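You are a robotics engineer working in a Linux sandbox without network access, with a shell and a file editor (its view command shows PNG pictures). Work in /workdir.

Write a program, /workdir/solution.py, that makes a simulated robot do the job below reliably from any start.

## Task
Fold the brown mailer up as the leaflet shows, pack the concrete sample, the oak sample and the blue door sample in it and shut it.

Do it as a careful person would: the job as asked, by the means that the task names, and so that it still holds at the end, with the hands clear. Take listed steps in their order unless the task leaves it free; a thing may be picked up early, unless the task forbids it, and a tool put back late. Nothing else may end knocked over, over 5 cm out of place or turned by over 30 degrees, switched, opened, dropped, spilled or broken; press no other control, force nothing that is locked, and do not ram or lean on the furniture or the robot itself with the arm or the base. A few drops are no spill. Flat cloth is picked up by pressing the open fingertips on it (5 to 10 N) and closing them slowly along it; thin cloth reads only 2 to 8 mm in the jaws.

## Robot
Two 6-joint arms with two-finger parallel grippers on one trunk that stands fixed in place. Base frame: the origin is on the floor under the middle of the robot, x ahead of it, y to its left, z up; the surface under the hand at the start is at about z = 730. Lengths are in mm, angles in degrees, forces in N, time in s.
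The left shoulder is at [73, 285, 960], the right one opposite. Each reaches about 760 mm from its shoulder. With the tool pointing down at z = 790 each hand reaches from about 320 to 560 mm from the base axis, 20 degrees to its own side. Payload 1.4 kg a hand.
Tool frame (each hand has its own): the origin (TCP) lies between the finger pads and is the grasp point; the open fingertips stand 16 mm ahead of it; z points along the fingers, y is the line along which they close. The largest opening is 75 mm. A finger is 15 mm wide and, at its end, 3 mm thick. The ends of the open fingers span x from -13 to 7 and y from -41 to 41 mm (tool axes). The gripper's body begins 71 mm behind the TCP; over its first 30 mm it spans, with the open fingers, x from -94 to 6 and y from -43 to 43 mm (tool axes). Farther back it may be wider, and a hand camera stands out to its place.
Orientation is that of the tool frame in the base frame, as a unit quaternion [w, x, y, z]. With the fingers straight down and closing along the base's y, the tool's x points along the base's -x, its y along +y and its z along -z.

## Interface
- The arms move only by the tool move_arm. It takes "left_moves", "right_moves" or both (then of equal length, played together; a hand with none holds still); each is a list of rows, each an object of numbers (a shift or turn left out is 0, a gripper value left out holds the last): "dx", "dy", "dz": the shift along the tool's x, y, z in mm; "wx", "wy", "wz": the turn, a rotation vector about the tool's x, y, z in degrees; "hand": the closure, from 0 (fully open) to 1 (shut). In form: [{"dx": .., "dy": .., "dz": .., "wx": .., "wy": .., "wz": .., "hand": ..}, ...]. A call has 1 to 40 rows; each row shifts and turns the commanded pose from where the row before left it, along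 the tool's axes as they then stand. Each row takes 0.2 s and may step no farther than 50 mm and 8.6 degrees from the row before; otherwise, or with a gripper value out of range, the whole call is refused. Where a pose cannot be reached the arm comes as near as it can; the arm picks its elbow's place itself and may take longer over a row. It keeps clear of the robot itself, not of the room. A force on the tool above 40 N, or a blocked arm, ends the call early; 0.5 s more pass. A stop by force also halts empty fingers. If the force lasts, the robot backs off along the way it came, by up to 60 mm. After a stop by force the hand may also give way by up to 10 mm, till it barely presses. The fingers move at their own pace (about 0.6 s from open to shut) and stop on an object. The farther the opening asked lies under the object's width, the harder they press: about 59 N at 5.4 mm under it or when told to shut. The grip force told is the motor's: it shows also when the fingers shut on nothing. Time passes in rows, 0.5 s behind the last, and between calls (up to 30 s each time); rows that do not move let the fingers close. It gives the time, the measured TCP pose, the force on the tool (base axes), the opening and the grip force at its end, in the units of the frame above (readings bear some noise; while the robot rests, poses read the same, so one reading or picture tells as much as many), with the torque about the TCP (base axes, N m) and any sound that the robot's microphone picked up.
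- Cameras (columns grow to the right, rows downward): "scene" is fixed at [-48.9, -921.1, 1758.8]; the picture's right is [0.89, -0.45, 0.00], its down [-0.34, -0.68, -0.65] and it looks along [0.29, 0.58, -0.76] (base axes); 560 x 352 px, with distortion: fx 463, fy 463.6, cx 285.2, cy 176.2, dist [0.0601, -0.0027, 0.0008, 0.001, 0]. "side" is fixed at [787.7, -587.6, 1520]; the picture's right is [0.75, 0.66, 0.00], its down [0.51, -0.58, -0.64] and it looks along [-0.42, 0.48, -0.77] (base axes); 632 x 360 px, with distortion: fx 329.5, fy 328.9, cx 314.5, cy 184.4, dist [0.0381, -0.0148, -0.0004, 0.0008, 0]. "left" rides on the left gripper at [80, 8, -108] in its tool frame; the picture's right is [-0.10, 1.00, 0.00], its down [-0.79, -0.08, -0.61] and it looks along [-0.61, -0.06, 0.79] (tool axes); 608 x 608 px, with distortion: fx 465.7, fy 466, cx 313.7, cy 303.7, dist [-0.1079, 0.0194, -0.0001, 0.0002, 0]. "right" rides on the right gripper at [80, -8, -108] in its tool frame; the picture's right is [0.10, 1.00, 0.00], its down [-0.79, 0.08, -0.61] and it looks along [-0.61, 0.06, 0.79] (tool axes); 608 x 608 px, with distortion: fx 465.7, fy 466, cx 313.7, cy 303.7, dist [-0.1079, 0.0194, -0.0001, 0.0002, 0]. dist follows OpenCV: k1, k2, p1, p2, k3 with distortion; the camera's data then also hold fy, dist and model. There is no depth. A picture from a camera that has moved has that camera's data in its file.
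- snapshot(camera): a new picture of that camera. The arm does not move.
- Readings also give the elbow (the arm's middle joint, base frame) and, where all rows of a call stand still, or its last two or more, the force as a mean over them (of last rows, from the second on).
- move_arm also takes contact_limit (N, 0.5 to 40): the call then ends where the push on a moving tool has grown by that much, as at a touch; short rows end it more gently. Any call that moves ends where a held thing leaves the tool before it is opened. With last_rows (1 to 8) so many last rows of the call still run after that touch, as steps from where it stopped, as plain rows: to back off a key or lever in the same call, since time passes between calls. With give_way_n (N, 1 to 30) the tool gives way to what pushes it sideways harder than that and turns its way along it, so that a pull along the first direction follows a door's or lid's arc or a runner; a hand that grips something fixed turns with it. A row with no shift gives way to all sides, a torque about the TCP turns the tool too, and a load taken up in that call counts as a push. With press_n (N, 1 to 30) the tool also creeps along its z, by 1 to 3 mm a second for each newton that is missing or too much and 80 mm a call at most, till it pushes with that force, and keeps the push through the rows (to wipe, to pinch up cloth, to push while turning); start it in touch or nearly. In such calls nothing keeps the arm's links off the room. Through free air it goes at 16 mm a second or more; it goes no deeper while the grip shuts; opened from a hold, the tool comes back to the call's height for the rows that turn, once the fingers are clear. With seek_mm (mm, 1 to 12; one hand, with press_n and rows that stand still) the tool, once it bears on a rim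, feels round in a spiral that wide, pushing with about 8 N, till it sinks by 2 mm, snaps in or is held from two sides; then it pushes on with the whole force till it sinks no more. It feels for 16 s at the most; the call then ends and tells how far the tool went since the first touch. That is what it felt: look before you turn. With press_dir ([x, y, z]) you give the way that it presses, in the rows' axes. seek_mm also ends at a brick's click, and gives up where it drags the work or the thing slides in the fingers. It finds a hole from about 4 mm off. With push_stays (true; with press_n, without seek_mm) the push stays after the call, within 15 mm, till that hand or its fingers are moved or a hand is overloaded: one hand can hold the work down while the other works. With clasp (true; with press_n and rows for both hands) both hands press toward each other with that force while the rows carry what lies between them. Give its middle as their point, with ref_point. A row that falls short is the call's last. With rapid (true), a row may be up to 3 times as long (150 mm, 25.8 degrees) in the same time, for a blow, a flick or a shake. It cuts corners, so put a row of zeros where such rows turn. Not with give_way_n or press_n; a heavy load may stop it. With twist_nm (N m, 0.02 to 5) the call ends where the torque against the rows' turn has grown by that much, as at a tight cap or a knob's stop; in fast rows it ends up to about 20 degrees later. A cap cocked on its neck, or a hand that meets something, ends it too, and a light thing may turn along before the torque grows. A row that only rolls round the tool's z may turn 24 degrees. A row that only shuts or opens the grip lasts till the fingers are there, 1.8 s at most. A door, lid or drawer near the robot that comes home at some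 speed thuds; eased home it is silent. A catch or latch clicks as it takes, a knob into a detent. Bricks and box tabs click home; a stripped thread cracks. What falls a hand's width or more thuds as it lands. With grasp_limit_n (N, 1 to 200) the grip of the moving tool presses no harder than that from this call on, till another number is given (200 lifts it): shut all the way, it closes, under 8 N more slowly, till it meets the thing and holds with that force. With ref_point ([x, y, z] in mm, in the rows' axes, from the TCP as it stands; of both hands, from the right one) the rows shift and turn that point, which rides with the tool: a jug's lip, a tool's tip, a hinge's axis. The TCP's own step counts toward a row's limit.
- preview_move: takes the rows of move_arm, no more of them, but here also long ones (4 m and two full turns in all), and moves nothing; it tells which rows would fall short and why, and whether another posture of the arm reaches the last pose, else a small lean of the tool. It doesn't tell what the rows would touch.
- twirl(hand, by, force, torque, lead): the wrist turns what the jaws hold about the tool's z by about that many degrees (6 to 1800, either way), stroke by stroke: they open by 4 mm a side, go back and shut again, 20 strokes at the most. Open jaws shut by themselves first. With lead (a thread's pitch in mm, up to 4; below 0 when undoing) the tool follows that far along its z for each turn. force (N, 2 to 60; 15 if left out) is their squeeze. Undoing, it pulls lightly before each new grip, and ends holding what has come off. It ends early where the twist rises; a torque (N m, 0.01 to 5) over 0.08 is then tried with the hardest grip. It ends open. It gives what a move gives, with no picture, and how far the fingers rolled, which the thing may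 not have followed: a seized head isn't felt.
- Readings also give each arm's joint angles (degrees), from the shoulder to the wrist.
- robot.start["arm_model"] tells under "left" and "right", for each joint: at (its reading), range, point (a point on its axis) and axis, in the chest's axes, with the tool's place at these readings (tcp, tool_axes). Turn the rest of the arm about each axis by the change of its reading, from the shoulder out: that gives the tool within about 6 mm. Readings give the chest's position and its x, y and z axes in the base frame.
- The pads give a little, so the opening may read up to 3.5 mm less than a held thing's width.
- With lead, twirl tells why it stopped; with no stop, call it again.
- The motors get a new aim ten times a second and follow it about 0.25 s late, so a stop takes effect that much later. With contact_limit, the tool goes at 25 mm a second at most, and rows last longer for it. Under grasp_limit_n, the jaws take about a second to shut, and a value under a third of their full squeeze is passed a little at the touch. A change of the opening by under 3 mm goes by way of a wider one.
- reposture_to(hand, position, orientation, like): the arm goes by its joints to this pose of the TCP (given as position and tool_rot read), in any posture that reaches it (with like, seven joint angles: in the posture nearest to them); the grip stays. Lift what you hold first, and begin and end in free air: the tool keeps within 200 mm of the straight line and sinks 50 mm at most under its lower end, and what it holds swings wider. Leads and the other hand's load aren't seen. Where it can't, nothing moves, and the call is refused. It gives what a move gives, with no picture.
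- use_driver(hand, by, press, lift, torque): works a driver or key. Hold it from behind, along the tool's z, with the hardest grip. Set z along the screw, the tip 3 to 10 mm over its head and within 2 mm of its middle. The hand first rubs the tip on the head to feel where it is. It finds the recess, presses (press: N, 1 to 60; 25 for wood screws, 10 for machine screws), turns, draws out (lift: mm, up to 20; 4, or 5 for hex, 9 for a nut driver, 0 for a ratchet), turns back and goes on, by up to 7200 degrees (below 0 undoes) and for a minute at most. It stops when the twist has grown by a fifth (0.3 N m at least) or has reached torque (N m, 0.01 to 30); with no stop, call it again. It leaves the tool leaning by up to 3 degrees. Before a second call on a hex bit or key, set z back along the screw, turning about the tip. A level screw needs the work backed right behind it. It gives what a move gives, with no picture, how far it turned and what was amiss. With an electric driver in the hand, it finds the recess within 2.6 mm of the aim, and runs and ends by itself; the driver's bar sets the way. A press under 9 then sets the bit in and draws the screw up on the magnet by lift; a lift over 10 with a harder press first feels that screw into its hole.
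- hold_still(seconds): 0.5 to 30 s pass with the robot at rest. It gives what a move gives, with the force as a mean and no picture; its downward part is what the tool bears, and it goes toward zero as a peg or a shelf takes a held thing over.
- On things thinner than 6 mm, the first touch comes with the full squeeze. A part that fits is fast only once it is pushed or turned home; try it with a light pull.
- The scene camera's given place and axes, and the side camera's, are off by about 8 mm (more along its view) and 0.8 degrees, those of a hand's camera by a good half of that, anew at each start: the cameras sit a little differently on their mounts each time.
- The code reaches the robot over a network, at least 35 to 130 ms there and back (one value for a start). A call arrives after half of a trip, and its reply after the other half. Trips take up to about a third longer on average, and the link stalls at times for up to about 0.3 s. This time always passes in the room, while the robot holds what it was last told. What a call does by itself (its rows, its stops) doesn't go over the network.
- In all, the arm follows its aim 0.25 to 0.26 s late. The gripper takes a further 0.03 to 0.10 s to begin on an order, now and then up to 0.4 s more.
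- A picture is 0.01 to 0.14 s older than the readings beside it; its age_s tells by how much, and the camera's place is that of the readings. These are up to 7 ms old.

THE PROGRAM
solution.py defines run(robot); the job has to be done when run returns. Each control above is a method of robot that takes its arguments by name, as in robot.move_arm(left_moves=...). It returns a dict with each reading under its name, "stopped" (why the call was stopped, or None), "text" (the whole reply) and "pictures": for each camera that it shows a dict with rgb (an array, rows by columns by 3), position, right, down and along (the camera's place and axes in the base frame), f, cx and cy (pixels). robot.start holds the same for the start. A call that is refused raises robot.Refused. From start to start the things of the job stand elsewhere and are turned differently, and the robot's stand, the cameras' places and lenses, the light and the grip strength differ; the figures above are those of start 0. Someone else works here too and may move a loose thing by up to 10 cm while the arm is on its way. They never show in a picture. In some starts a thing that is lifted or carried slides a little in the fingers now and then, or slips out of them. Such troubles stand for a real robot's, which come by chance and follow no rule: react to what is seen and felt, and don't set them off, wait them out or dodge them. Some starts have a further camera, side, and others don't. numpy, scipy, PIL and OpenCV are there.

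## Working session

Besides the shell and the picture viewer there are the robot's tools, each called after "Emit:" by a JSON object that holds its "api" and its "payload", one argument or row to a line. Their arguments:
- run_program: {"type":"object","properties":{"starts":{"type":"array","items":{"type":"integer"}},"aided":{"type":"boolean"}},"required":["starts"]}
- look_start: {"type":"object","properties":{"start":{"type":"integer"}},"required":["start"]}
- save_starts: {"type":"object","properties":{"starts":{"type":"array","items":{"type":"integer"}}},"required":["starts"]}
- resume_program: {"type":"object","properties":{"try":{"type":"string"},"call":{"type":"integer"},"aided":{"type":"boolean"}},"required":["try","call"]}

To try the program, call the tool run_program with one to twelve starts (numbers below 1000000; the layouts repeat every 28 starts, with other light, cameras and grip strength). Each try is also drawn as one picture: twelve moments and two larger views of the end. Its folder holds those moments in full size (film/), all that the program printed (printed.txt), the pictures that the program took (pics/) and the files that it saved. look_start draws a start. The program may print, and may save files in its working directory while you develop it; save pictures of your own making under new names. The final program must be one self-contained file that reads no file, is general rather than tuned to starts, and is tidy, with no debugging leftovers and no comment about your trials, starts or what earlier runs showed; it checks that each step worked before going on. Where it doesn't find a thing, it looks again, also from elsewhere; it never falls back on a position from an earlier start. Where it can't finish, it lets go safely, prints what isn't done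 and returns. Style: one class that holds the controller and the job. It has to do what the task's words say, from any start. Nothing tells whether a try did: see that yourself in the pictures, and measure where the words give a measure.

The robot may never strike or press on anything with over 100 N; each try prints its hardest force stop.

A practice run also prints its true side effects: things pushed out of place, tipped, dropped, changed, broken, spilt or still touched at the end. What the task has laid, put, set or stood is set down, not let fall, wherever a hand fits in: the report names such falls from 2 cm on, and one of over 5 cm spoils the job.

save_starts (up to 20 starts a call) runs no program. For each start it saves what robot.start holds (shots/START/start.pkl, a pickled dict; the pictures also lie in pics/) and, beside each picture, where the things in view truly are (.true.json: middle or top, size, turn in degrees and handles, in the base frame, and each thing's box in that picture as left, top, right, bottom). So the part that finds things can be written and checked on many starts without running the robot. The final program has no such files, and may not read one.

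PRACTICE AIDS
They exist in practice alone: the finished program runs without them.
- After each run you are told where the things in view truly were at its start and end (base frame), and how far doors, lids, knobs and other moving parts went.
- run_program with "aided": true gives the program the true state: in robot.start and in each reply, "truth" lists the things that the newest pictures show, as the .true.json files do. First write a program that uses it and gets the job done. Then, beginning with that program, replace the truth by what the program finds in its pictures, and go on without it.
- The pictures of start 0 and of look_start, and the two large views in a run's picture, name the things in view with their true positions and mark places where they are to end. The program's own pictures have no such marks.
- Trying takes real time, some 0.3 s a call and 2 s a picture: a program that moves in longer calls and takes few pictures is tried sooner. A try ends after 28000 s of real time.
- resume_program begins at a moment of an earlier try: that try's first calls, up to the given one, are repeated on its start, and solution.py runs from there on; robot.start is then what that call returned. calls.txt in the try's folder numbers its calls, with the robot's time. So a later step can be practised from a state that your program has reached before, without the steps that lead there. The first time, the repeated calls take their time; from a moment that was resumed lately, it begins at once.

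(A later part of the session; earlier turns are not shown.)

```bash
cd /workdir/dev && sed -n 1,420p job.py
```

```text
    # ---- steps that are checked
    def achieve(self, what, done, step, hoped=None, tries=3):
        """Do a step and look at the box, till the step is seen to be done."""
        for _ in range(tries):
            if done():
                return
            self.log("STEP", what)  # dev
            try:
                step()
            except Setback as trouble:
                print(f"While I tried to {what}: {trouble}")
                self.withdraw()
            self.look(hoped)
        if not done():
            raise Setback(f"I could not {what}")

    def withdraw(self):
        """Let go of the card and back both hands out."""
        self.empty_hand()
        for hand in HANDS:
            if self.tip_pose(hand)[0][2] < TABLE + 290:
                with suppress(Setback):
                    self.let_go(hand, max(self.opening[hand], 12.0))

    def box_at(self, station):
        off = self.box - STATIONS[station]
        return np.linalg.norm(off[:2]) < 16 and abs(wrap(off[2])) < 5

    def bring_to(self, station):
        move, hoped, tries = (self.carry, {"front": 86}, 3) if self.folds["front"] > 55 else (self.slide_blank, {}, 12)
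        self.achieve("move the mailer", lambda: self.box_at(station), lambda: move(np.array(STATIONS[station], float)),
                     hoped, tries)

    # ---- strokes in the box's frame
    def at(self, point, lean, push=NO_PUSH, pad=NO_PUSH):
        turn, shift = box_frame(self.box)
        tool = turn @ leaning(*lean)
        return turn @ point + shift - tool @ pad, tool, turn @ push

    def upright(self, hand, point):
        """An orientation that reaches a point well: leaning outward the farther away it is."""
        out = point[:2] - self.arms[hand]["point"][0][:2]
        tilt = np.radians(np.clip((np.linalg.norm(out) - 435) / 4.4, 0, 50))
        return tool_axes([*(unit(out) * np.sin(tilt)), -np.cos(tilt)], [*-out, 0])

    def press_on(self, poses, force, above=60.0):
        """Put shut fingertips on places and press."""
        for hand, pose in poses.items():
            self.fly(hand, backed(pose, above), SHUT)
        self.play({h: self.tip_path(h, [backed(pose, 10)]) + self.tip_path(h, [backed(pose, 0), (*pose[:2], -force * EZ)], 6)
                   for h, pose in poses.items()})

    def hold(self, hand, xy, lean, above=60.0):
        self.press_on({hand: self.at([*xy, CARD + 2], lean)}, 22.0, above)

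    def drag(self, tracks, force):
        """Press fingertips on a thing and slide it along their tracks of places and orientations."""
        self.press_on({hand: track[0] for hand, track in tracks.items()}, force)
        paths = {}
        for hand, track in tracks.items():
            track = [*track, (track[-1][0] + 6 * unit(track[-1][0] - track[-2][0] + 1e-6), track[-1][1])]
            way = [(b, tool, force * (0.5 * unit(b - a + 1e-6) - EZ)) for (a, _), (b, tool) in zip(track, track[1:])]
            paths[hand] = self.tip_path(hand, way + [(*track[-1], -force * EZ)], 40)
        self.play(paths)
        self.lift_off(tracks, 50)

    def follow(self, hand, knots, step=12.0):
        """Carry the shut fingertips over places on panels: (panel, place, crease angles, lean)."""
        self.stroke(hand, [self.at(face_point(*knot), knot[3]) for knot in knots], SHUT, step)

    # ---- moving the mailer
    def slide_blank(self, goal):
        """Slide the flat blank's middle to its place, then turn it there, as far as the hands reach in one go.

        The fingertips creep over the card, so they go farther than the blank is to."""
        def path(shift, spin, count):
            return [np.r_[(start + shift * u - rot(EZ, self.box[2] + spin * u) @ BLANK_MIDDLE)[:2], self.box[2] + spin * u]
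                    for u in np.linspace(0, 1, count)]

        start, end = (box_frame(pose)[0] @ BLANK_MIDDLE + box_frame(pose)[1] for pose in (self.box, goal))
        spin = wrap(goal[2] - self.box[2]) * (np.linalg.norm(end - start) < 45)
        count = int(max(np.linalg.norm(end - start) / 10, abs(spin) / 2.2)) + 3
        poses = path(1.08 * (end - start), 1.4 * spin + np.clip(spin, -2, 2), count)
        tracks = np.array([PRESS_SPOTS @ turn.T + shift for turn, shift in map(box_frame, poses)])
        ease = {}
        for hand in HANDS:
            reach = np.linalg.norm(tracks[..., :2] - self.arms[hand]["point"][0][:2], axis=2)
            ease[hand] = np.minimum.accumulate(np.minimum(np.minimum(550 - reach, reach - 240), tracks[..., 0] - 335))
        apart = tracks[:, :, None, :2] - tracks[:, None, :, :2]
        both = np.minimum(np.minimum(ease["left"][:, :, None], ease["right"][:, None]),
                          np.minimum.accumulate(np.minimum(apart[..., 1] - 110, np.linalg.norm(apart, axis=3) - 190)))
        steps = int((both.max((1, 2)) > 0).sum())
        if steps >= 3:
            spots = dict(zip(HANDS, np.unravel_index(both[steps - 1].argmax(), both.shape[1:])))
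        else:
            hand, steps = max(HANDS, key=lambda hand: SIGN[hand] * start[1]), count
            off_middle = np.linalg.norm(PRESS_SPOTS - BLANK_MIDDLE, axis=1)
            spots = {hand: np.argmax(5 * np.minimum(ease[hand][-1], 0) - off_middle)}
        self.log("slide", self.box, steps, count, [PRESS_SPOTS[i] for i in spots.values()])  # dev
        self.drag({hand: [(point, self.upright(hand, point)) for point in tracks[:steps, i]] for hand, i in spots.items()}, 12)
        self.box = path(end - start, spin, count)[steps - 1]

    def carry(self, goal):
        """Draw the box to a pose by its front wall."""
        turn, shift = panel_frames(dict(front=87))["front"]
        tip, tool = turn @ [-104, -28, HINGE_Z] + shift, tool_axes(turn @ rot(EZ, 22) @ EX, -EY)

        def pose(box):
            turn, shift = box_frame(box)
            return turn @ tip + shift, turn @ tool, NO_PUSH

        start = np.r_[self.box[:2], goal[2] + wrap(self.box[2] - goal[2])]
        self.fly("right", backed(pose(start), 75), 49.0)
        self.stroke("right", [pose(start)], step=20)
        self.stroke("right", [pose(start)], SHUT)
        self.stroke("right", [raised(pose(box), 1.5) for box in np.linspace(start, goal, 12)] + [pose(goal)] * 2, step=15)
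        self.box = goal
        self.stroke("right", [pose(goal)], 49.0)
        self.lift_off(["right"])

    # ---- folding the tray
    def peel(self, hand, hinge, outward, length, start, top, camera, force, sideways=0.0):
        """Raise a flap by the friction of one open finger's pad against its edge, and ease it back.

        The second finger stays low and keeps the panel behind the crease down. The other hand holds the blank
        and pushes back."""
        hinge, outward, holder = np.array([*hinge, 2.0]), np.array([*outward, 0.0]), OTHER[hand]
        held, weight = self.tip_pose(holder)[:2], self.push[holder]
        start = np.clip(start, 0, 25)
        lower = np.clip(length * np.sin(np.radians(start)) - 1, 0, 8)

        def pose(angle, push, beyond=0.0, above=0.0, up=0.0):
            radial = outward * np.cos(np.radians(angle)) + EZ * np.sin(np.radians(angle))
            tilt = np.degrees(np.arcsin((max(lower, 5) + 2 - 0.88 * length * radial[2]) / OPEN))
            lean = (*(-tilt * outward + sideways * cross(EZ, outward))[:2], camera)
            tool = leaning(*lean)
            pad = np.array([2 - np.clip(30 * tool[2, 0], -4.5, 4.5), OPEN / 2 * np.sign(tool[:, 1] @ outward), -lower])
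            return self.at(hinge + (length + beyond) * radial + above * EZ, lean, up * EZ - push * radial, pad)

        def braced(way, step):
            paths = {hand: [], holder: []}
            for knot in way:
                path, before = self.tip_path(hand, [knot], step), self.aim[holder]
                after = self.tip_path(holder, [(*held, weight - 0.4 * knot[2] * [1, 1, 0])])[-1]
                paths[hand] += path
                paths[holder] += list(np.linspace(before, after, len(path) + 1)[1:])
            self.play(paths)

        down = 4.0 if start < 5 else 0.0
        self.fly(hand, pose(start, 0, 10, 50), OPEN)
        self.stroke(hand, [pose(start, 0, 5, 7)], step=25)
        braced([pose(start, 0, 4, -1), pose(start, 0, 4, -1.5, -down), pose(start, force / 2, 0, -1.5, -down),
                pose(start, force, 0, -1.5, -down * 0.75)], 3)
        braced([pose(angle, force, up=2) for angle in np.linspace(start, top, 6)[1:]], 4)
        braced([pose(top * 0.75, force * 0.8), pose(top / 2, force * 0.6), pose(top / 2, 0, 3)], 6)
        self.stroke(hand, [pose(top / 2, 0, 14), pose(top / 2, 0, 20, 40)], step=20)
        self.lift_off([holder])

    def slip_under(self, hand, edge, outward, lean):
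        """Bring the shut fingertips, just over the table, under a flap's raised edge."""
        edge, outward = np.array([*edge, -(TIP_CORNERS @ leaning(*lean).T)[:, 2].min()]), np.array([*outward, 0.0])
        self.fly(hand, self.at(edge + 30 * outward + 45 * EZ, lean), SHUT)
        self.stroke(hand, [self.at(edge + 14 * outward + 8 * EZ, lean)], step=20)
        self.stroke(hand, [self.at(edge + 8 * outward + EZ, lean), self.at(edge - 12 * outward + EZ, lean)], step=6)

    def peel_tuck(self):
        self.bring_to("flat")
        self.hold("left", (-10, 0), (40, 20, 270))
        self.peel("right", (254, 30), (1, 0), 65.7, self.folds["tuck"], 41, 270, 12)

    def peel_front(self):
        self.bring_to("flat")
        self.hold("right", (30, -45), (-40, 15, 255))
        self.peel("left", (-61.5, -45), (-1, 0), 72.8, self.folds["front"], 41, 270, 15, -22)

    def edge_height(self, side):
        return panel_point(side + " inner", [0, 252.9 * SIGN[side], 0], self.folds)[2]

    def peel_side(self, side):
        self.bring_to("sides")
        y, start = SIGN[side], np.degrees(np.arcsin(np.clip(self.edge_height(side) / 73.1, 0, 0.5)))
        self.hold(OTHER[side], (-25, -150 * y), (10, 10 * y, 180 - 20 * y))
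        self.peel(side, (-26, 179.8 * y), (0, y), 73.1, start, 48, 180, 13, -14 * y)

    def raise_front(self):
        def knots(*rows):
            return [("front", (-121, -45), dict(front=angle), (lean, 5, 270)) for angle, lean in rows]

        self.achieve("lift the front wall's edge", lambda: self.folds["front"] > 11.5, self.peel_front, {"front": 14}, 5)
        self.bring_to("flat")
        self.hold("right", (30, -45), (-40, 15, 255))
        self.slip_under("left", (-132, -45), (-1, 0), (48, 5, 270))
        self.follow("left", knots((30, 48), (50, 48), (70, 48), (90, 48), (110, 45), (125, 42), (140, 42), (148, 42)))
        self.stroke("left", [self.at(face_point(*knots((148, 42))[0]), (42, 5, 270), 10 * unit([1, 0, -1.4]))])
        self.wait(DWELL)
        self.follow("left", knots((125, 42), (105, 45), (85, 45), (60, 45)))
        self.lift_off(HANDS)

    def raise_back(self):
        """Lead the tuck flap up and over, which raises the lid and the back wall."""
        def knots(*rows):
            return [("tuck", (298, -35), dict(back=back, lid=lid, tuck=tuck), lean) for back, lid, tuck, lean in rows]

        low, middle, high = (-42, 38, 245), (-32, 30, 250), (-20, 18, 255)
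        self.bring_to("back")
        self.hold("left", (-30, 215), (53, 10, 255), 45)
        self.slip_under("right", (317, -35), (1, 0), low)
        self.follow("right", knots((3, 3, 26, low), (22, 14, 25, low), (40, 16, 24, middle), (60, 17, 24, middle),
                                   *((angle, 17, 24, high) for angle in (78, 94, 108)),
                                   *((angle, 18, 24, high) for angle in (120, 135, 143))), 18)
        self.wait(DWELL)
        self.follow("right", knots((135, 12, 18, high), (120, 10, 17, high), (105, 8, 17, high), (95, 6, 17, high),
                                   (80, 3, 17, high), (64, 0, 17, middle)), 25)
        self.lift_off(["left"], 45)

    def fold_ear(self, station, side, wall, holding):
        self.bring_to(station)
        ear, y = f"{side} {wall} ear", SIGN[side]
        self.hold(OTHER[side], (-5, -150 * y), holding)
        leans, place = EAR_LEANS[ear], (85.5 if wall == "back" else -85.5, 146 * y)
        sweep = [(min(self.folds[ear], 0), self.folds[wall]), *EAR_SWEEP[1:]]
        knots = [(ear, place, {ear: angle, wall: given}, lean) for (angle, given), lean in zip(sweep, leans)]
        ready = face_point(*knots[0], gap=9)
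        self.fly(side, self.at(ready + [0, 45 * y, 30], leans[0]), SHUT)
        self.stroke(side, [self.at(ready + [0, 25 * y, 5], leans[0]), self.at(ready, leans[0])])
        self.follow(side, knots)
        self.wait(DWELL)
        self.follow(side, knots[-2:3:-1])
        self.stroke(side, [self.at(face_point(*knots[4], gap=12), leans[4])])
        self.lift_off(HANDS)

    def grip_ear(self, side):
        """Pinch a back ear, and with it stand the back wall upright and press the box down."""
        ear, wall = side + " back ear", self.folds["back"]

        def pose(angle, push=NO_PUSH):
            return self.at(panel_point(ear, [101, 133 * SIGN[side], HINGE_Z], {"back": angle, ear: 90}), (angle - 42, 0, 180), push)

        self.fly(side, backed(pose(wall), 80), 52.0)
        self.stroke(side, [pose(wall)], step=20)
        self.stroke(side, [pose(wall)], SHUT)
        self.stroke(side, [pose(angle) for angle in np.linspace(wall, 86, 5)] + [pose(87, -22 * EZ)])

    def tip_lid_back(self, hand):
        """Bend the lid back a little, out of the hands' way."""
        def pose(angle, gap=0.0):
            return self.at(panel_point("lid", [202, 55 * SIGN[hand], 6 + gap], dict(back=89, lid=angle)), (62, -5 * SIGN[hand], 180))

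        self.fly(hand, pose(12, 45), SHUT)
        self.stroke(hand, [pose(12), pose(-10), pose(-36)])
        self.wait(2)
        self.stroke(hand, [pose(-10), pose(0, 45)], step=20)

    def fork(self, side, outer, top, inner, reach, force, x, lean, tilt, outside):
        """The pose in which the leading finger's tip lies on an inner wall while the other finger trails outside."""
        y = SIGN[side]
        lean = (lean, -y * tilt, 180)
        folds = {side + " outer": outer, side + " top": top, side + " inner": inner}
        touch = face_point(side + " inner", (x, (183.3 + reach) * y), folds, lean, gap=-1.0)
        across = leaning(*lean)[:, 1]
        opening = max(outside - touch[1] * y, 0) / across[1]
        push = force * panel_frames(folds)[side + " inner"][0][:, 2]
        return self.at(touch + across * y * opening / 2, lean, push), opening

    def astride(self, side, z, force=0.0):
        return self.at([10, 99.5 * SIGN[side], z], (40, 0, 180), -force * EZ)

    def straddle(self, side):
        self.fly(side, backed(self.astride(side, 22), 105), 40.0)
        self.stroke(side, [self.astride(side, 22)], step=20)

    def brace(self, side):
        """Pinch a side wall that the fingers straddle, and press it down."""
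        self.stroke(side, [self.astride(side, 21)] * 5, SHUT, grasp_limit_n=22)
        self.stroke(side, [self.astride(side, 20, 16)])

    def lock(self, side, clicks):
        """Squeeze a rolled wall, then draw it down with an easy grip, till its tabs are heard to click in."""
        for height in (26, 23, 20, 23):
            self.stroke(side, [self.astride(side, height)], step=6)
            self.stroke(side, [self.astride(side, height)], SHUT, grasp_limit_n=200)
            self.stroke(side, [self.astride(side, height - 6, 3)] * 4, SHUT, grasp_limit_n=5)
            self.stroke(side, [self.astride(side, height - 6)] * 4, 11.0)
            if self.clicks > clicks:
                self.locked.add(side)
                break
        self.brace(side)

    def rolled(self, side):
        return self.folds[side + " outer"] > 78 and self.folds[side + " top"] + self.folds[side + " inner"] > 150

    def roll_side(self, side):
        """Raise a side wall, roll it over the ears and lock it, while the other hand holds the box."""
        if not self.rolled(side):
            self.loosen_side(side, 9.0)
        self.bring_to("sides")
        y, holder, clicks = SIGN[side], OTHER[side], self.clicks
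        if holder in self.locked:
            self.straddle(holder)
            self.brace(holder)
        else:
            self.grip_ear(holder)
        if self.folds["lid"] > -3:
            self.tip_lid_back(side)
        self.look({"back": 87, "lid": -5, holder + " back ear": 88}, [side])
        if self.rolled(side):
            self.straddle(side)
        else:
            self.slip_under(side, (0, 249 * y), (0, y), (20, -48 * y, 180))
            self.steer(side, [self.fork(side, *row) for row in ROLL_SWEEP])
        self.lock(side, clicks)
        self.let_go(holder)
        self.let_go(side)

    def loosen_side(self, side, height):
        self.achieve(f"lift the {side} side's edge", lambda: self.edge_height(side) > height, lambda: self.peel_side(side),
                     {side + " inner": 12}, 4)

    def fold_tray(self):
        self.bring_to("flat")
        self.take_sights((-60, 0, 60))
        self.note_backdrop()
        self.mark("flat")  # dev
        self.achieve("lift the tuck flap's edge", lambda: self.folds["tuck"] > 11.5, self.peel_tuck, {"tuck": 15}, 5)
        self.achieve("raise the front wall", lambda: self.folds["front"] > 60, self.raise_front,
                     {"front": 85, "left front ear": -12, "right front ear": -12})
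        self.mark("front")  # dev
        self.achieve("raise the back wall", lambda: self.folds["back"] > 60, self.raise_back, {"back": 78, "lid": 11})
        self.mark("walls")  # dev
        for station, side, wall, holding in EARS:
            ear = f"{side} {wall} ear"
            self.achieve(f"fold the {ear} in", lambda: self.folds[ear] > 60,
                         lambda: self.fold_ear(station, side, wall, holding),
                         {ear: 88, wall: 72, **({"left front ear": 72} if ear == "left back ear" else {})})
        self.mark("ears")  # dev
        for side in HANDS:
            with suppress(Setback):
                self.loosen_side(side, 13.5)
        self.mark("peeled")  # dev
        for side in ("right", "left"):
            self.achieve(f"roll the {side} side wall", lambda: side in self.locked and self.rolled(side),
                         lambda: self.roll_side(side), {**TRAY, **SIDE_WALL[side]})
            self.mark(side)  # dev

    # ---- the samples
    def over_floor(self, points):
        turn, shift = box_frame(self.box)
        return (np.abs((points[..., :2] - shift[:2]) @ turn[:2, :2]) < (58, 95)).all(-1)

    def find_samples(self):
        """Find the samples that are not packed yet, and chart where the mat is free."""
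        reach = np.linalg.norm(MAP - self.arms["left"]["point"][0][:2], axis=2)
        allowed = (reach < 730) & (MAP[..., 0] > 150) & (MAP[..., 1] < 470) & ~(self.over_floor(MAP) & bool(self.locked))
        cams, names = [self.view("right")], [name for name in SAMPLE_COLOURS if name not in self.packed]
        for count, view in enumerate(BENCH_VIEWS, 1):
            self.watch_from("left", view)
            cams.append(self.view("left"))
            if count < 4:
                continue
            found = {name: search_sample(cams, SAMPLE_COLOURS[name], (self.box, self.folds), allowed) for name in names}
            self.keep_samples(cams, found)  # dev
            if all(places and places[0][1] > 0.6 for places in found.values()):
                break
        self.samples = {name: places[0][0] for name, places in found.items() if places and places[0][1] > 0.45}
        for name in found.keys() - self.samples.keys():
            if name not in self.lost_over_box:
                raise Setback(f"the {name} sample is not in sight")
            print(f"The {name} sample slipped out over the box and is not on the table, so it lies in the box.")
            self.packed.append(name)
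        self.lost_over_box &= set(self.packed)
        self.free = np.max([chart(cam, cam["mat"]) for cam in cams], 0) > 0.5
        for place in self.samples.values():
            self.free |= footprint(place, (12, 12))

    def clutter(self, name, place, grown):
        """How many of the map's cells round a place for a sample are taken by other things."""
        taken = ~self.free & ~footprint(self.samples[name], (20, 20))
        for other in self.samples.keys() - {name}:
            taken |= footprint(self.samples[other], (0, 0))
        return int(taken[footprint(place, grown)].sum())

    def hard_to_grasp(self, name):
        return self.failed_grasps[name] > 1 or self.clutter(name, self.samples[name], (-20, 12)) > 2

    def grasp_ease(self, pose, packing=False):
        """The least ease on the way to a grasp. For packing, the hand must also stay clear of the open box."""
        way = pose, raised(pose, 50), backed(pose, 55), backed(pose, 90)
        room = [gaps(hand_balls(*knot[:2]), OPEN_BOX).min() for knot in way if packing or self.locked]
        return min(*room, *(self.ease("left", knot) for knot in way))

    def best_style(self, place, tilts=(0, -9, 9)):
        """The way to grasp a sample that leaves the arm the most ease, and that ease."""
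        best = (-np.inf, None)
        for tilt, lean, end in product(tilts, (PACKING_LEAN, 14, 0, 42), (0, 180)):
            best = max(best, (self.grasp_ease(grasp_pose(place, (end, lean, tilt))), (end, lean, tilt)))
            if best[0] > 8:
                break
        return best

    def packing_style(self, place):
        styles = (0, PACKING_LEAN, 0), (180, PACKING_LEAN, 0)
        return max((self.grasp_ease(grasp_pose(place, style), packing=True), style) for style in styles)

    def free_spot(self, name, style):
        """A free place beside the work from which a sample can go into the box.

        For one that lies in the blank's way, a place to grasp it anew at will do, or any place beside the work."""
        def first_fit(spots, margins, style, packable=True):
            return next((spot for spot in spots if self.clutter(name, spot, margins) < 3
                         and self.grasp_ease(grasp_pose(spot, style)) > 3
                         and (not packable or self.packing_style(spot)[0] > 6)), None)

        base, urgent = self.arms["left"]["point"][0], room_to_work(self.samples[name]) < -6 and not self.locked
        spots = [np.array([x, y, np.degrees(np.arctan2(y - base[1], x - base[0])) - style[0]])
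                 for x in range(264, 660, 12) for y in range(-100, 240, 10)]
        beside = [spot for spot in spots if room_to_work(spot) > 4]
        beside.sort(key=lambda spot: room_to_work(spot) + 0.2 * spot[0] + 60 * (spot[0] not in PARKING_X))
        spot = first_fit(beside, (12, 26), style)
        if spot is None and (urgent or self.locked):
```

```bash
cd /workdir/dev && sed -n 420,730p job.py
```

```text
        if spot is None and (urgent or self.locked):
            spot = first_fit(beside, (4, 18), style)
        if spot is None and urgent and first_fit(beside, (6, 20), (style[0], PACKING_LEAN, 0)) is not None:
            spot = first_fit(sorted(spots, key=lambda spot: np.linalg.norm(spot[:2] - HANDY)), (12, 26), style)
        return first_fit(beside, (4, 18), style, False) if spot is None and urgent else spot

    def close_look(self, name, pose):
        """Measure a sample from just behind the pose that grasps it."""
        self.fly("left", backed(pose, 90), 69.0)
        cam, before = self.view("left"), self.samples[name]
        self.samples[name], shows = fit_sample([cam], SAMPLE_COLOURS[name], (self.box, self.folds), before)
        self.log_sample(name, shows, cam)  # dev
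        if shows < 0.45 or np.linalg.norm((self.samples[name] - before)[:2]) > 25:
            raise Setback(f"the {name} sample is not where it was")

    def holds_sample(self):
        return self.opening["left"] == SHUT and 40 < self.now["left_grip_width"] < 54

    def set_sample_down(self, pose):
        self.stroke("left", [raised(pose, 12)], step=20, carrying=True)
        self.stroke("left", [pose, (*pose[:2], -2 * EZ)], step=5, carrying=True)
        if not self.holds_sample():
            raise Setback("the sample slipped out")
        if self.height_over("left", pose) > (25 if self.lost_over_box else 9):
            raise Setback("the sample rests on something")
        self.stroke("left", [pose] * 2, 52.0)

    def empty_hand(self):
        """Lower a sample that is still held till it rests on something, and open the fingers round it."""
        if self.holds_sample():
            tip, tool, _ = self.tip_pose("left")
            with suppress(Setback):
                self.stroke("left", [(np.r_[tip[:2], TABLE + 5], tool, NO_PUSH)], step=6, carrying=True, contact_limit=20)
            with suppress(Setback):
                self.stroke("left", [self.tip_pose("left")] * 2, 54.0)

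    def grasp(self, name, style):
        self.failed_grasps[name] += 1
        self.close_look(name, grasp_pose(self.samples[name], style))
        pose = grasp_pose(self.samples[name], style)
        self.stroke("left", [raised(pose, 24)], step=25)
        self.stroke("left", [pose], step=8, grasp_limit_n=200)
        self.stroke("left", [pose], SHUT)
        if not self.holds_sample():
            raise Setback(f"the fingers missed the {name} sample")
        self.failed_grasps[name] = 0
        return pose

    def transfer(self, name, style, goal, above):
        """Pick a sample up and set it down at a pose, by way of poses above. If that fails, put it back."""
        pose = self.grasp(name, style)
        way = [raised(pose, 40), *above]
        try:
            self.stroke("left", way, step=25, carrying=True)
            self.set_sample_down(goal)
        except Setback:
            here = self.tip_pose("left")
            if self.holds_sample():
                nearest = np.argmin([np.linalg.norm((knot[0] - here[0])[:2]) for knot in way])
                self.stroke("left", [raised(here, max(way[nearest][0][2] - here[0][2], 0)), *way[nearest::-1]], step=25)
                self.set_sample_down(pose)
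            elif self.locked and self.over_floor(here[0]):
                self.lost_over_box.add(name)
            raise

    def nudge(self, name):
        """Slide a sample with the fingertips to where the hand can grasp it."""
        place = self.samples[name]

        def promise(shift):
            clutter = self.clutter(name, place + shift / 2, (2, 2)) + self.clutter(name, place + shift, (6, 20))
            away = np.linalg.norm((place + shift)[:2] - HANDY)
            return min(self.best_style(place + shift, tilts=(0,))[0], 8) - clutter / 2 - away / 15

        shift = max((rot(EZ, bearing) @ [length, 0, 0] for length in (55, 110) for bearing in range(0, 360, 30)), key=promise)
        points = np.linspace([*place[:2], TABLE + 18], [*(place + shift)[:2], TABLE + 18], 8) + 8 * unit(shift)
        tools = [self.upright("left", points[0]), *(leaning(-22, y, camera) for y in (-20, 0) for camera in (90, 270))]
        tool = max(tools, key=lambda tool: min(6, *(self.ease("left", (points[i], tool)) for i in (0, -1))))
        self.log("nudge", name, place, shift, [self.ease("left", (points[i], tool)) for i in (0, -1)])  # dev
        self.drag({"left": [(point, tool) for point in points]}, 9.0)
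        self.failed_grasps[name] = 0
        self.samples[name] = place + shift

    def set_aside(self, name):
        """Move a sample to a free spot, or else nearer to the hand. Tells whether it was moved."""
        ease, style = self.best_style(self.samples[name])
        if ease < 2 or self.hard_to_grasp(name):
            self.nudge(name)
            self.find_samples()
            return True
        spot = self.free_spot(name, style)
        self.log("aside", name, self.samples[name], round(ease), style, spot)  # dev
        if spot is None:
            return False
        goal = grasp_pose(spot, style)
        self.transfer(name, style, goal, [raised(goal, 40)])
        self.samples[name] = spot
        self.stroke("left", [raised(goal, 30)], step=15)
        self.close_look(name, goal)
        return True

    def despite_trouble(self, what, step, tries):
        """Repeat a step with the samples till it tells that it is done. After a setback, find them again."""
        for _ in range(tries):
            try:
                if step():
                    return
            except Setback as trouble:
                print(f"While I tried to {what}: {trouble}")
                self.empty_hand()
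                if self.tip_pose("left")[0][2] < TABLE + 90:
                    with suppress(Setback):
                        self.stroke("left", [self.tip_pose("left")], max(self.opening["left"], 52.0))
                        self.stroke("left", [raised(self.tip_pose("left"), 100)], step=20)
                self.look()
                self.find_samples()
        raise Setback(f"I could not {what}")

    def clear_one(self):
        """Set aside one sample that lies in the blank's way or cannot be grasped for packing. Tells if none is left."""
        awkward = [name for name, place in self.samples.items() if room_to_work(place) < -6 or self.packing_style(place)[0] < 3]
        return not any(map(self.set_aside, sorted(awkward, key=lambda name: -self.best_style(self.samples[name])[0])))

    def pack_one(self):
        """Bring the first sample that can be moved into the box, or nearer to it. Tells if none is left."""
        self.bring_to("packing")
        for name, place in self.samples.items():
            ease, style = self.packing_style(place)
            if ease >= 1 and not self.hard_to_grasp(name):
                self.put_in(name, style)
                break
            if self.set_aside(name):
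                break
        return not self.samples

    def put_in(self, name, style):
        if len(self.packed) == 2 and not self.lost_over_box:
            self.spread()
        turn, shift = box_frame(self.box)
        beside, goal = (grasp_pose([*(turn @ point + shift)[:2], self.box[2]], (0, PACKING_LEAN, 0), TABLE + CARD)
                        for point in ([-25, 225, 0], [0, SLOTS[len(self.packed)], 0]))
        self.transfer(name, style, goal, [raised(beside, 45), raised(beside, 112), raised(goal, 112)])
        self.packed.append(name)
        del self.samples[name]
        self.stroke("left", [raised(goal, 30), raised(goal, 110)], step=20)
        self.keep_inside()  # dev
        self.look()

    def spread(self):
        """Part the two samples in the box with the backs of the fingers."""
        pose = self.at([1, SLOTS[2], 11], (PACKING_LEAN, 0, 180))
        self.fly("left", raised(pose, 100), 7.5)
        self.stroke("left", [raised(pose, 20), pose], step=15)
        self.glide("left", [(pose, width) for width in (25, 35, 42, 47, 51)])
        self.stroke("left", [pose], 37.0)
        self.stroke("left", [raised(pose, 110)], step=25)
        self.look()

    def pack(self):
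        self.bring_to("packing")
        self.find_samples()
        self.despite_trouble("pack the samples", self.pack_one, 16)
        self.keep_inside()  # dev
        self.mark("packed")  # dev

    # ---- shutting
    def tuck_grip(self, hand, lid, lean, back=0.0, behind=0.0, force=0.0):
        """The pose in which the jaws hold the tuck flap, with the lid and the flap at these angles from upright."""
        point = panel_point("tuck", [290 + back, 64 * SIGN[hand], HINGE_Z - behind], dict(back=88, lid=lid + 2, tuck=lean - lid))
        return self.at(point, (lean, 0, 180 - 90 * SIGN[hand]), -force * EZ)

    def grip_tuck(self, hand):
        """Pinch the tuck flap, which holds the lid and presses the box down."""
        self.bring_to("packing")
        lid = self.lid_angle() - 90
        behind = 33 * np.sin(np.radians(26 - lid - self.folds["tuck"]))
        self.fly(hand, self.tuck_grip(hand, lid, 26, 55, behind), OPEN)
        self.stroke(hand, [self.tuck_grip(hand, lid, 26, 0, behind)], step=15)
        self.glide(hand, [(self.tuck_grip(hand, lid, 26), 14)], 4)
        self.stroke(hand, [self.tuck_grip(hand, lid, 26)], SHUT)
        self.stroke(hand, [self.tuck_grip(hand, lid, 26, force=6), self.tuck_grip(hand, -14, 26, force=8)])

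    def fold_wing(self, side):
        self.grip_tuck(OTHER[side])
        y, wing = SIGN[side], side + " wing"
        knots = [(wing, (202, (92.5 + reach) * y), {"back": 88, "lid": -12, wing: angle}, (x, across * y, 180 + 60 * y))
                 for angle, reach, x, across in WING_SWEEP]
        ready = face_point(*knots[0], gap=18)
        self.fly(side, self.at(ready + [0, 40 * y, 20], knots[0][3]), SHUT)
        self.stroke(side, [self.at(ready, knots[0][3])])
        self.follow(side, knots)
        self.stroke(side, [self.at(face_point(*knots[-1]), knots[-1][3], 3 * EX)])
        self.follow(side, knots[-2:2:-1])
        self.lift_off([side])
        self.let_go(OTHER[side])

    def bend_tuck(self):
        """Crease the tuck flap forward, and leave the lid leaning forward."""
        self.grip_tuck("left")
        self.stroke("left", [self.tuck_grip("left", -18, 50, force=3), self.tuck_grip("left", -26, 76)])
        self.wait(3)
        self.stroke("left", [self.tuck_grip("left", -12, 56, force=3), self.tuck_grip("left", 24, 78, force=5)])
        self.wait(2)
        self.stroke("left", [self.tuck_grip("left", 8, 62, force=2)])
        self.let_go("left")

    def lid_angle(self):
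        return self.folds["back"] + self.folds["lid"]

    def ready_lid(self):
        for side in HANDS:
            wing = side + " wing"
            self.achieve(f"fold the {wing} in", lambda: self.folds[wing] > 70, lambda: self.fold_wing(side),
                         {wing: 88, "back": 88, "lid": -6, "tuck": 25})
        self.achieve("bend the tuck flap", lambda: self.folds["tuck"] > 38 and self.lid_angle() > 90, self.bend_tuck,
                     {"back": 90, "lid": 8, "tuck": 49})

    def clasp_lid(self, lid, tuck, reach, lean, slack, along=0.0, down=0.0):
        """The pose in which one fingertip lies on the tuck flap while the other trails over the lid."""
        folds = dict(back=89, lid=lid, tuck=tuck)
        across, normal = rot(EY, -lean) @ EX, panel_frames(folds)["lid"][0][:, 2]
        touch, crease = panel_point("tuck", [254 + reach, 0, 0], folds), panel_point("lid", [254, 0, 0], folds)
        opening = min(max(((crease - touch) @ normal + slack) / (across @ normal), (crease - touch) @ across + slack), OPEN)
        return self.at(touch + across * opening / 2 + 3 * EX, (lean, 0, 270), [along, 0, -down]), opening

    def shut_lid(self):
        """Steer the tuck flap inside the front wall and press the lid down, while the left hand backs the box up."""
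        def behind(gap):
            return self.at(face_point("back", (82, 28), dict(back=90), (-10, -62, 180), gap), (-10, -62, 180))

        def on_lid(lid, push=NO_PUSH):
            return self.at(panel_point("lid", [192, 0, 0], dict(back=89, lid=lid)) - 39 * EX, (0, 0, 270), push)

        if self.lid_angle() < 115:
            self.ready_lid()
        self.bring_to("packing")
        lid, tuck = self.lid_angle() - 89, self.folds["tuck"]
        self.fly("left", raised(behind(25), 40), SHUT)
        self.stroke("left", [behind(12), behind(-2)], step=6)
        start, opening = self.clasp_lid(lid, tuck, 44, 26, 25)
        self.fly("right", raised(start, 35), opening)
        self.stroke("right", [raised(start, 8), start])
        self.steer("right", [*(self.clasp_lid(*row) for row in LID_SWEEP if row[0] > min(lid, 50)),
                             (on_lid(83, [-4, 0, -6]), OPEN), (on_lid(91, [-6, 0, -12]), OPEN)])
        self.stroke("right", [on_lid(91, -12 * EZ)], step=6)
        self.wait(DWELL)
        self.stroke("right", [on_lid(88), raised(on_lid(90), 60)])
        self.lift_off(["left"])

    def press_lid(self):
        """Press the lid home near its front edge, and feel how far above its seat it stays."""
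        angles = np.linspace(self.lid_angle() - 97, 90, 4)
        *arc, pose = (self.at(panel_point("lid", [235, 0, 0], dict(back=90, lid=lid)), (0, 0, 270)) for lid in angles)
        self.fly("right", raised(arc[0], 40), SHUT)
        self.stroke("right", [*arc, pose, (*pose[:2], -(12 if np.isinf(self.lid_gap) else 22) * EZ)], step=6)
        self.wait(DWELL)
        self.stroke("right", [(*pose[:2], -3 * EZ)])
        self.lid_gap = self.height_over("right", pose)
        self.log("gap", self.lid_gap)  # dev
        self.lift_off(["right"])

    def lid_down(self):
        return self.lid_angle() > 166

    def tucked(self):
        """Whether the lid is so low, and its flap bent so far, that the flap must stand inside the front wall."""
        return self.lid_down() or (self.lid_angle() > 150 and self.folds["tuck"] > 94)

    def close_lid(self):
        self.achieve("bring the lid down", self.tucked, self.shut_lid, {"back": 89, "lid": 90, "tuck": 88})
        self.press_lid()

    def shut(self):
        self.ready_lid()
        self.mark("bent")  # dev
        self.achieve("shut the lid", lambda: self.lid_down() and self.lid_gap < 5, self.close_lid, {"lid": 90, "tuck": 88})

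    # ---- the job
    def prepare(self):
        for hand in HANDS:
            self.synchronise(hand, self.joints(hand))
        self.park()
        self.find_blank()
        self.take_sights((-85, -45, 0, 45, 85))
        self.mark("sighted")  # dev
        self.find_samples()
        self.despite_trouble("move the samples out of the blank's way", self.clear_one, 12)
        self.look()
        self.mark("cleared")  # dev

    def work(self):
        stages = [(self.prepare, None), (self.fold_tray, "folding the mailer"), (self.pack, "packing the samples"),
                  (self.shut, "shutting the mailer")]
        for index, (stage, _) in enumerate(stages):
            try:
                stage()
            except Setback as reason:
                print(f"Stopped: {reason}. Not done: {', '.join(name for _, name in stages[index:] if name)}.")
                self.withdraw()
                with suppress(Setback):
                    self.park()
                return
        print("The mailer is folded, packed and shut.")
```

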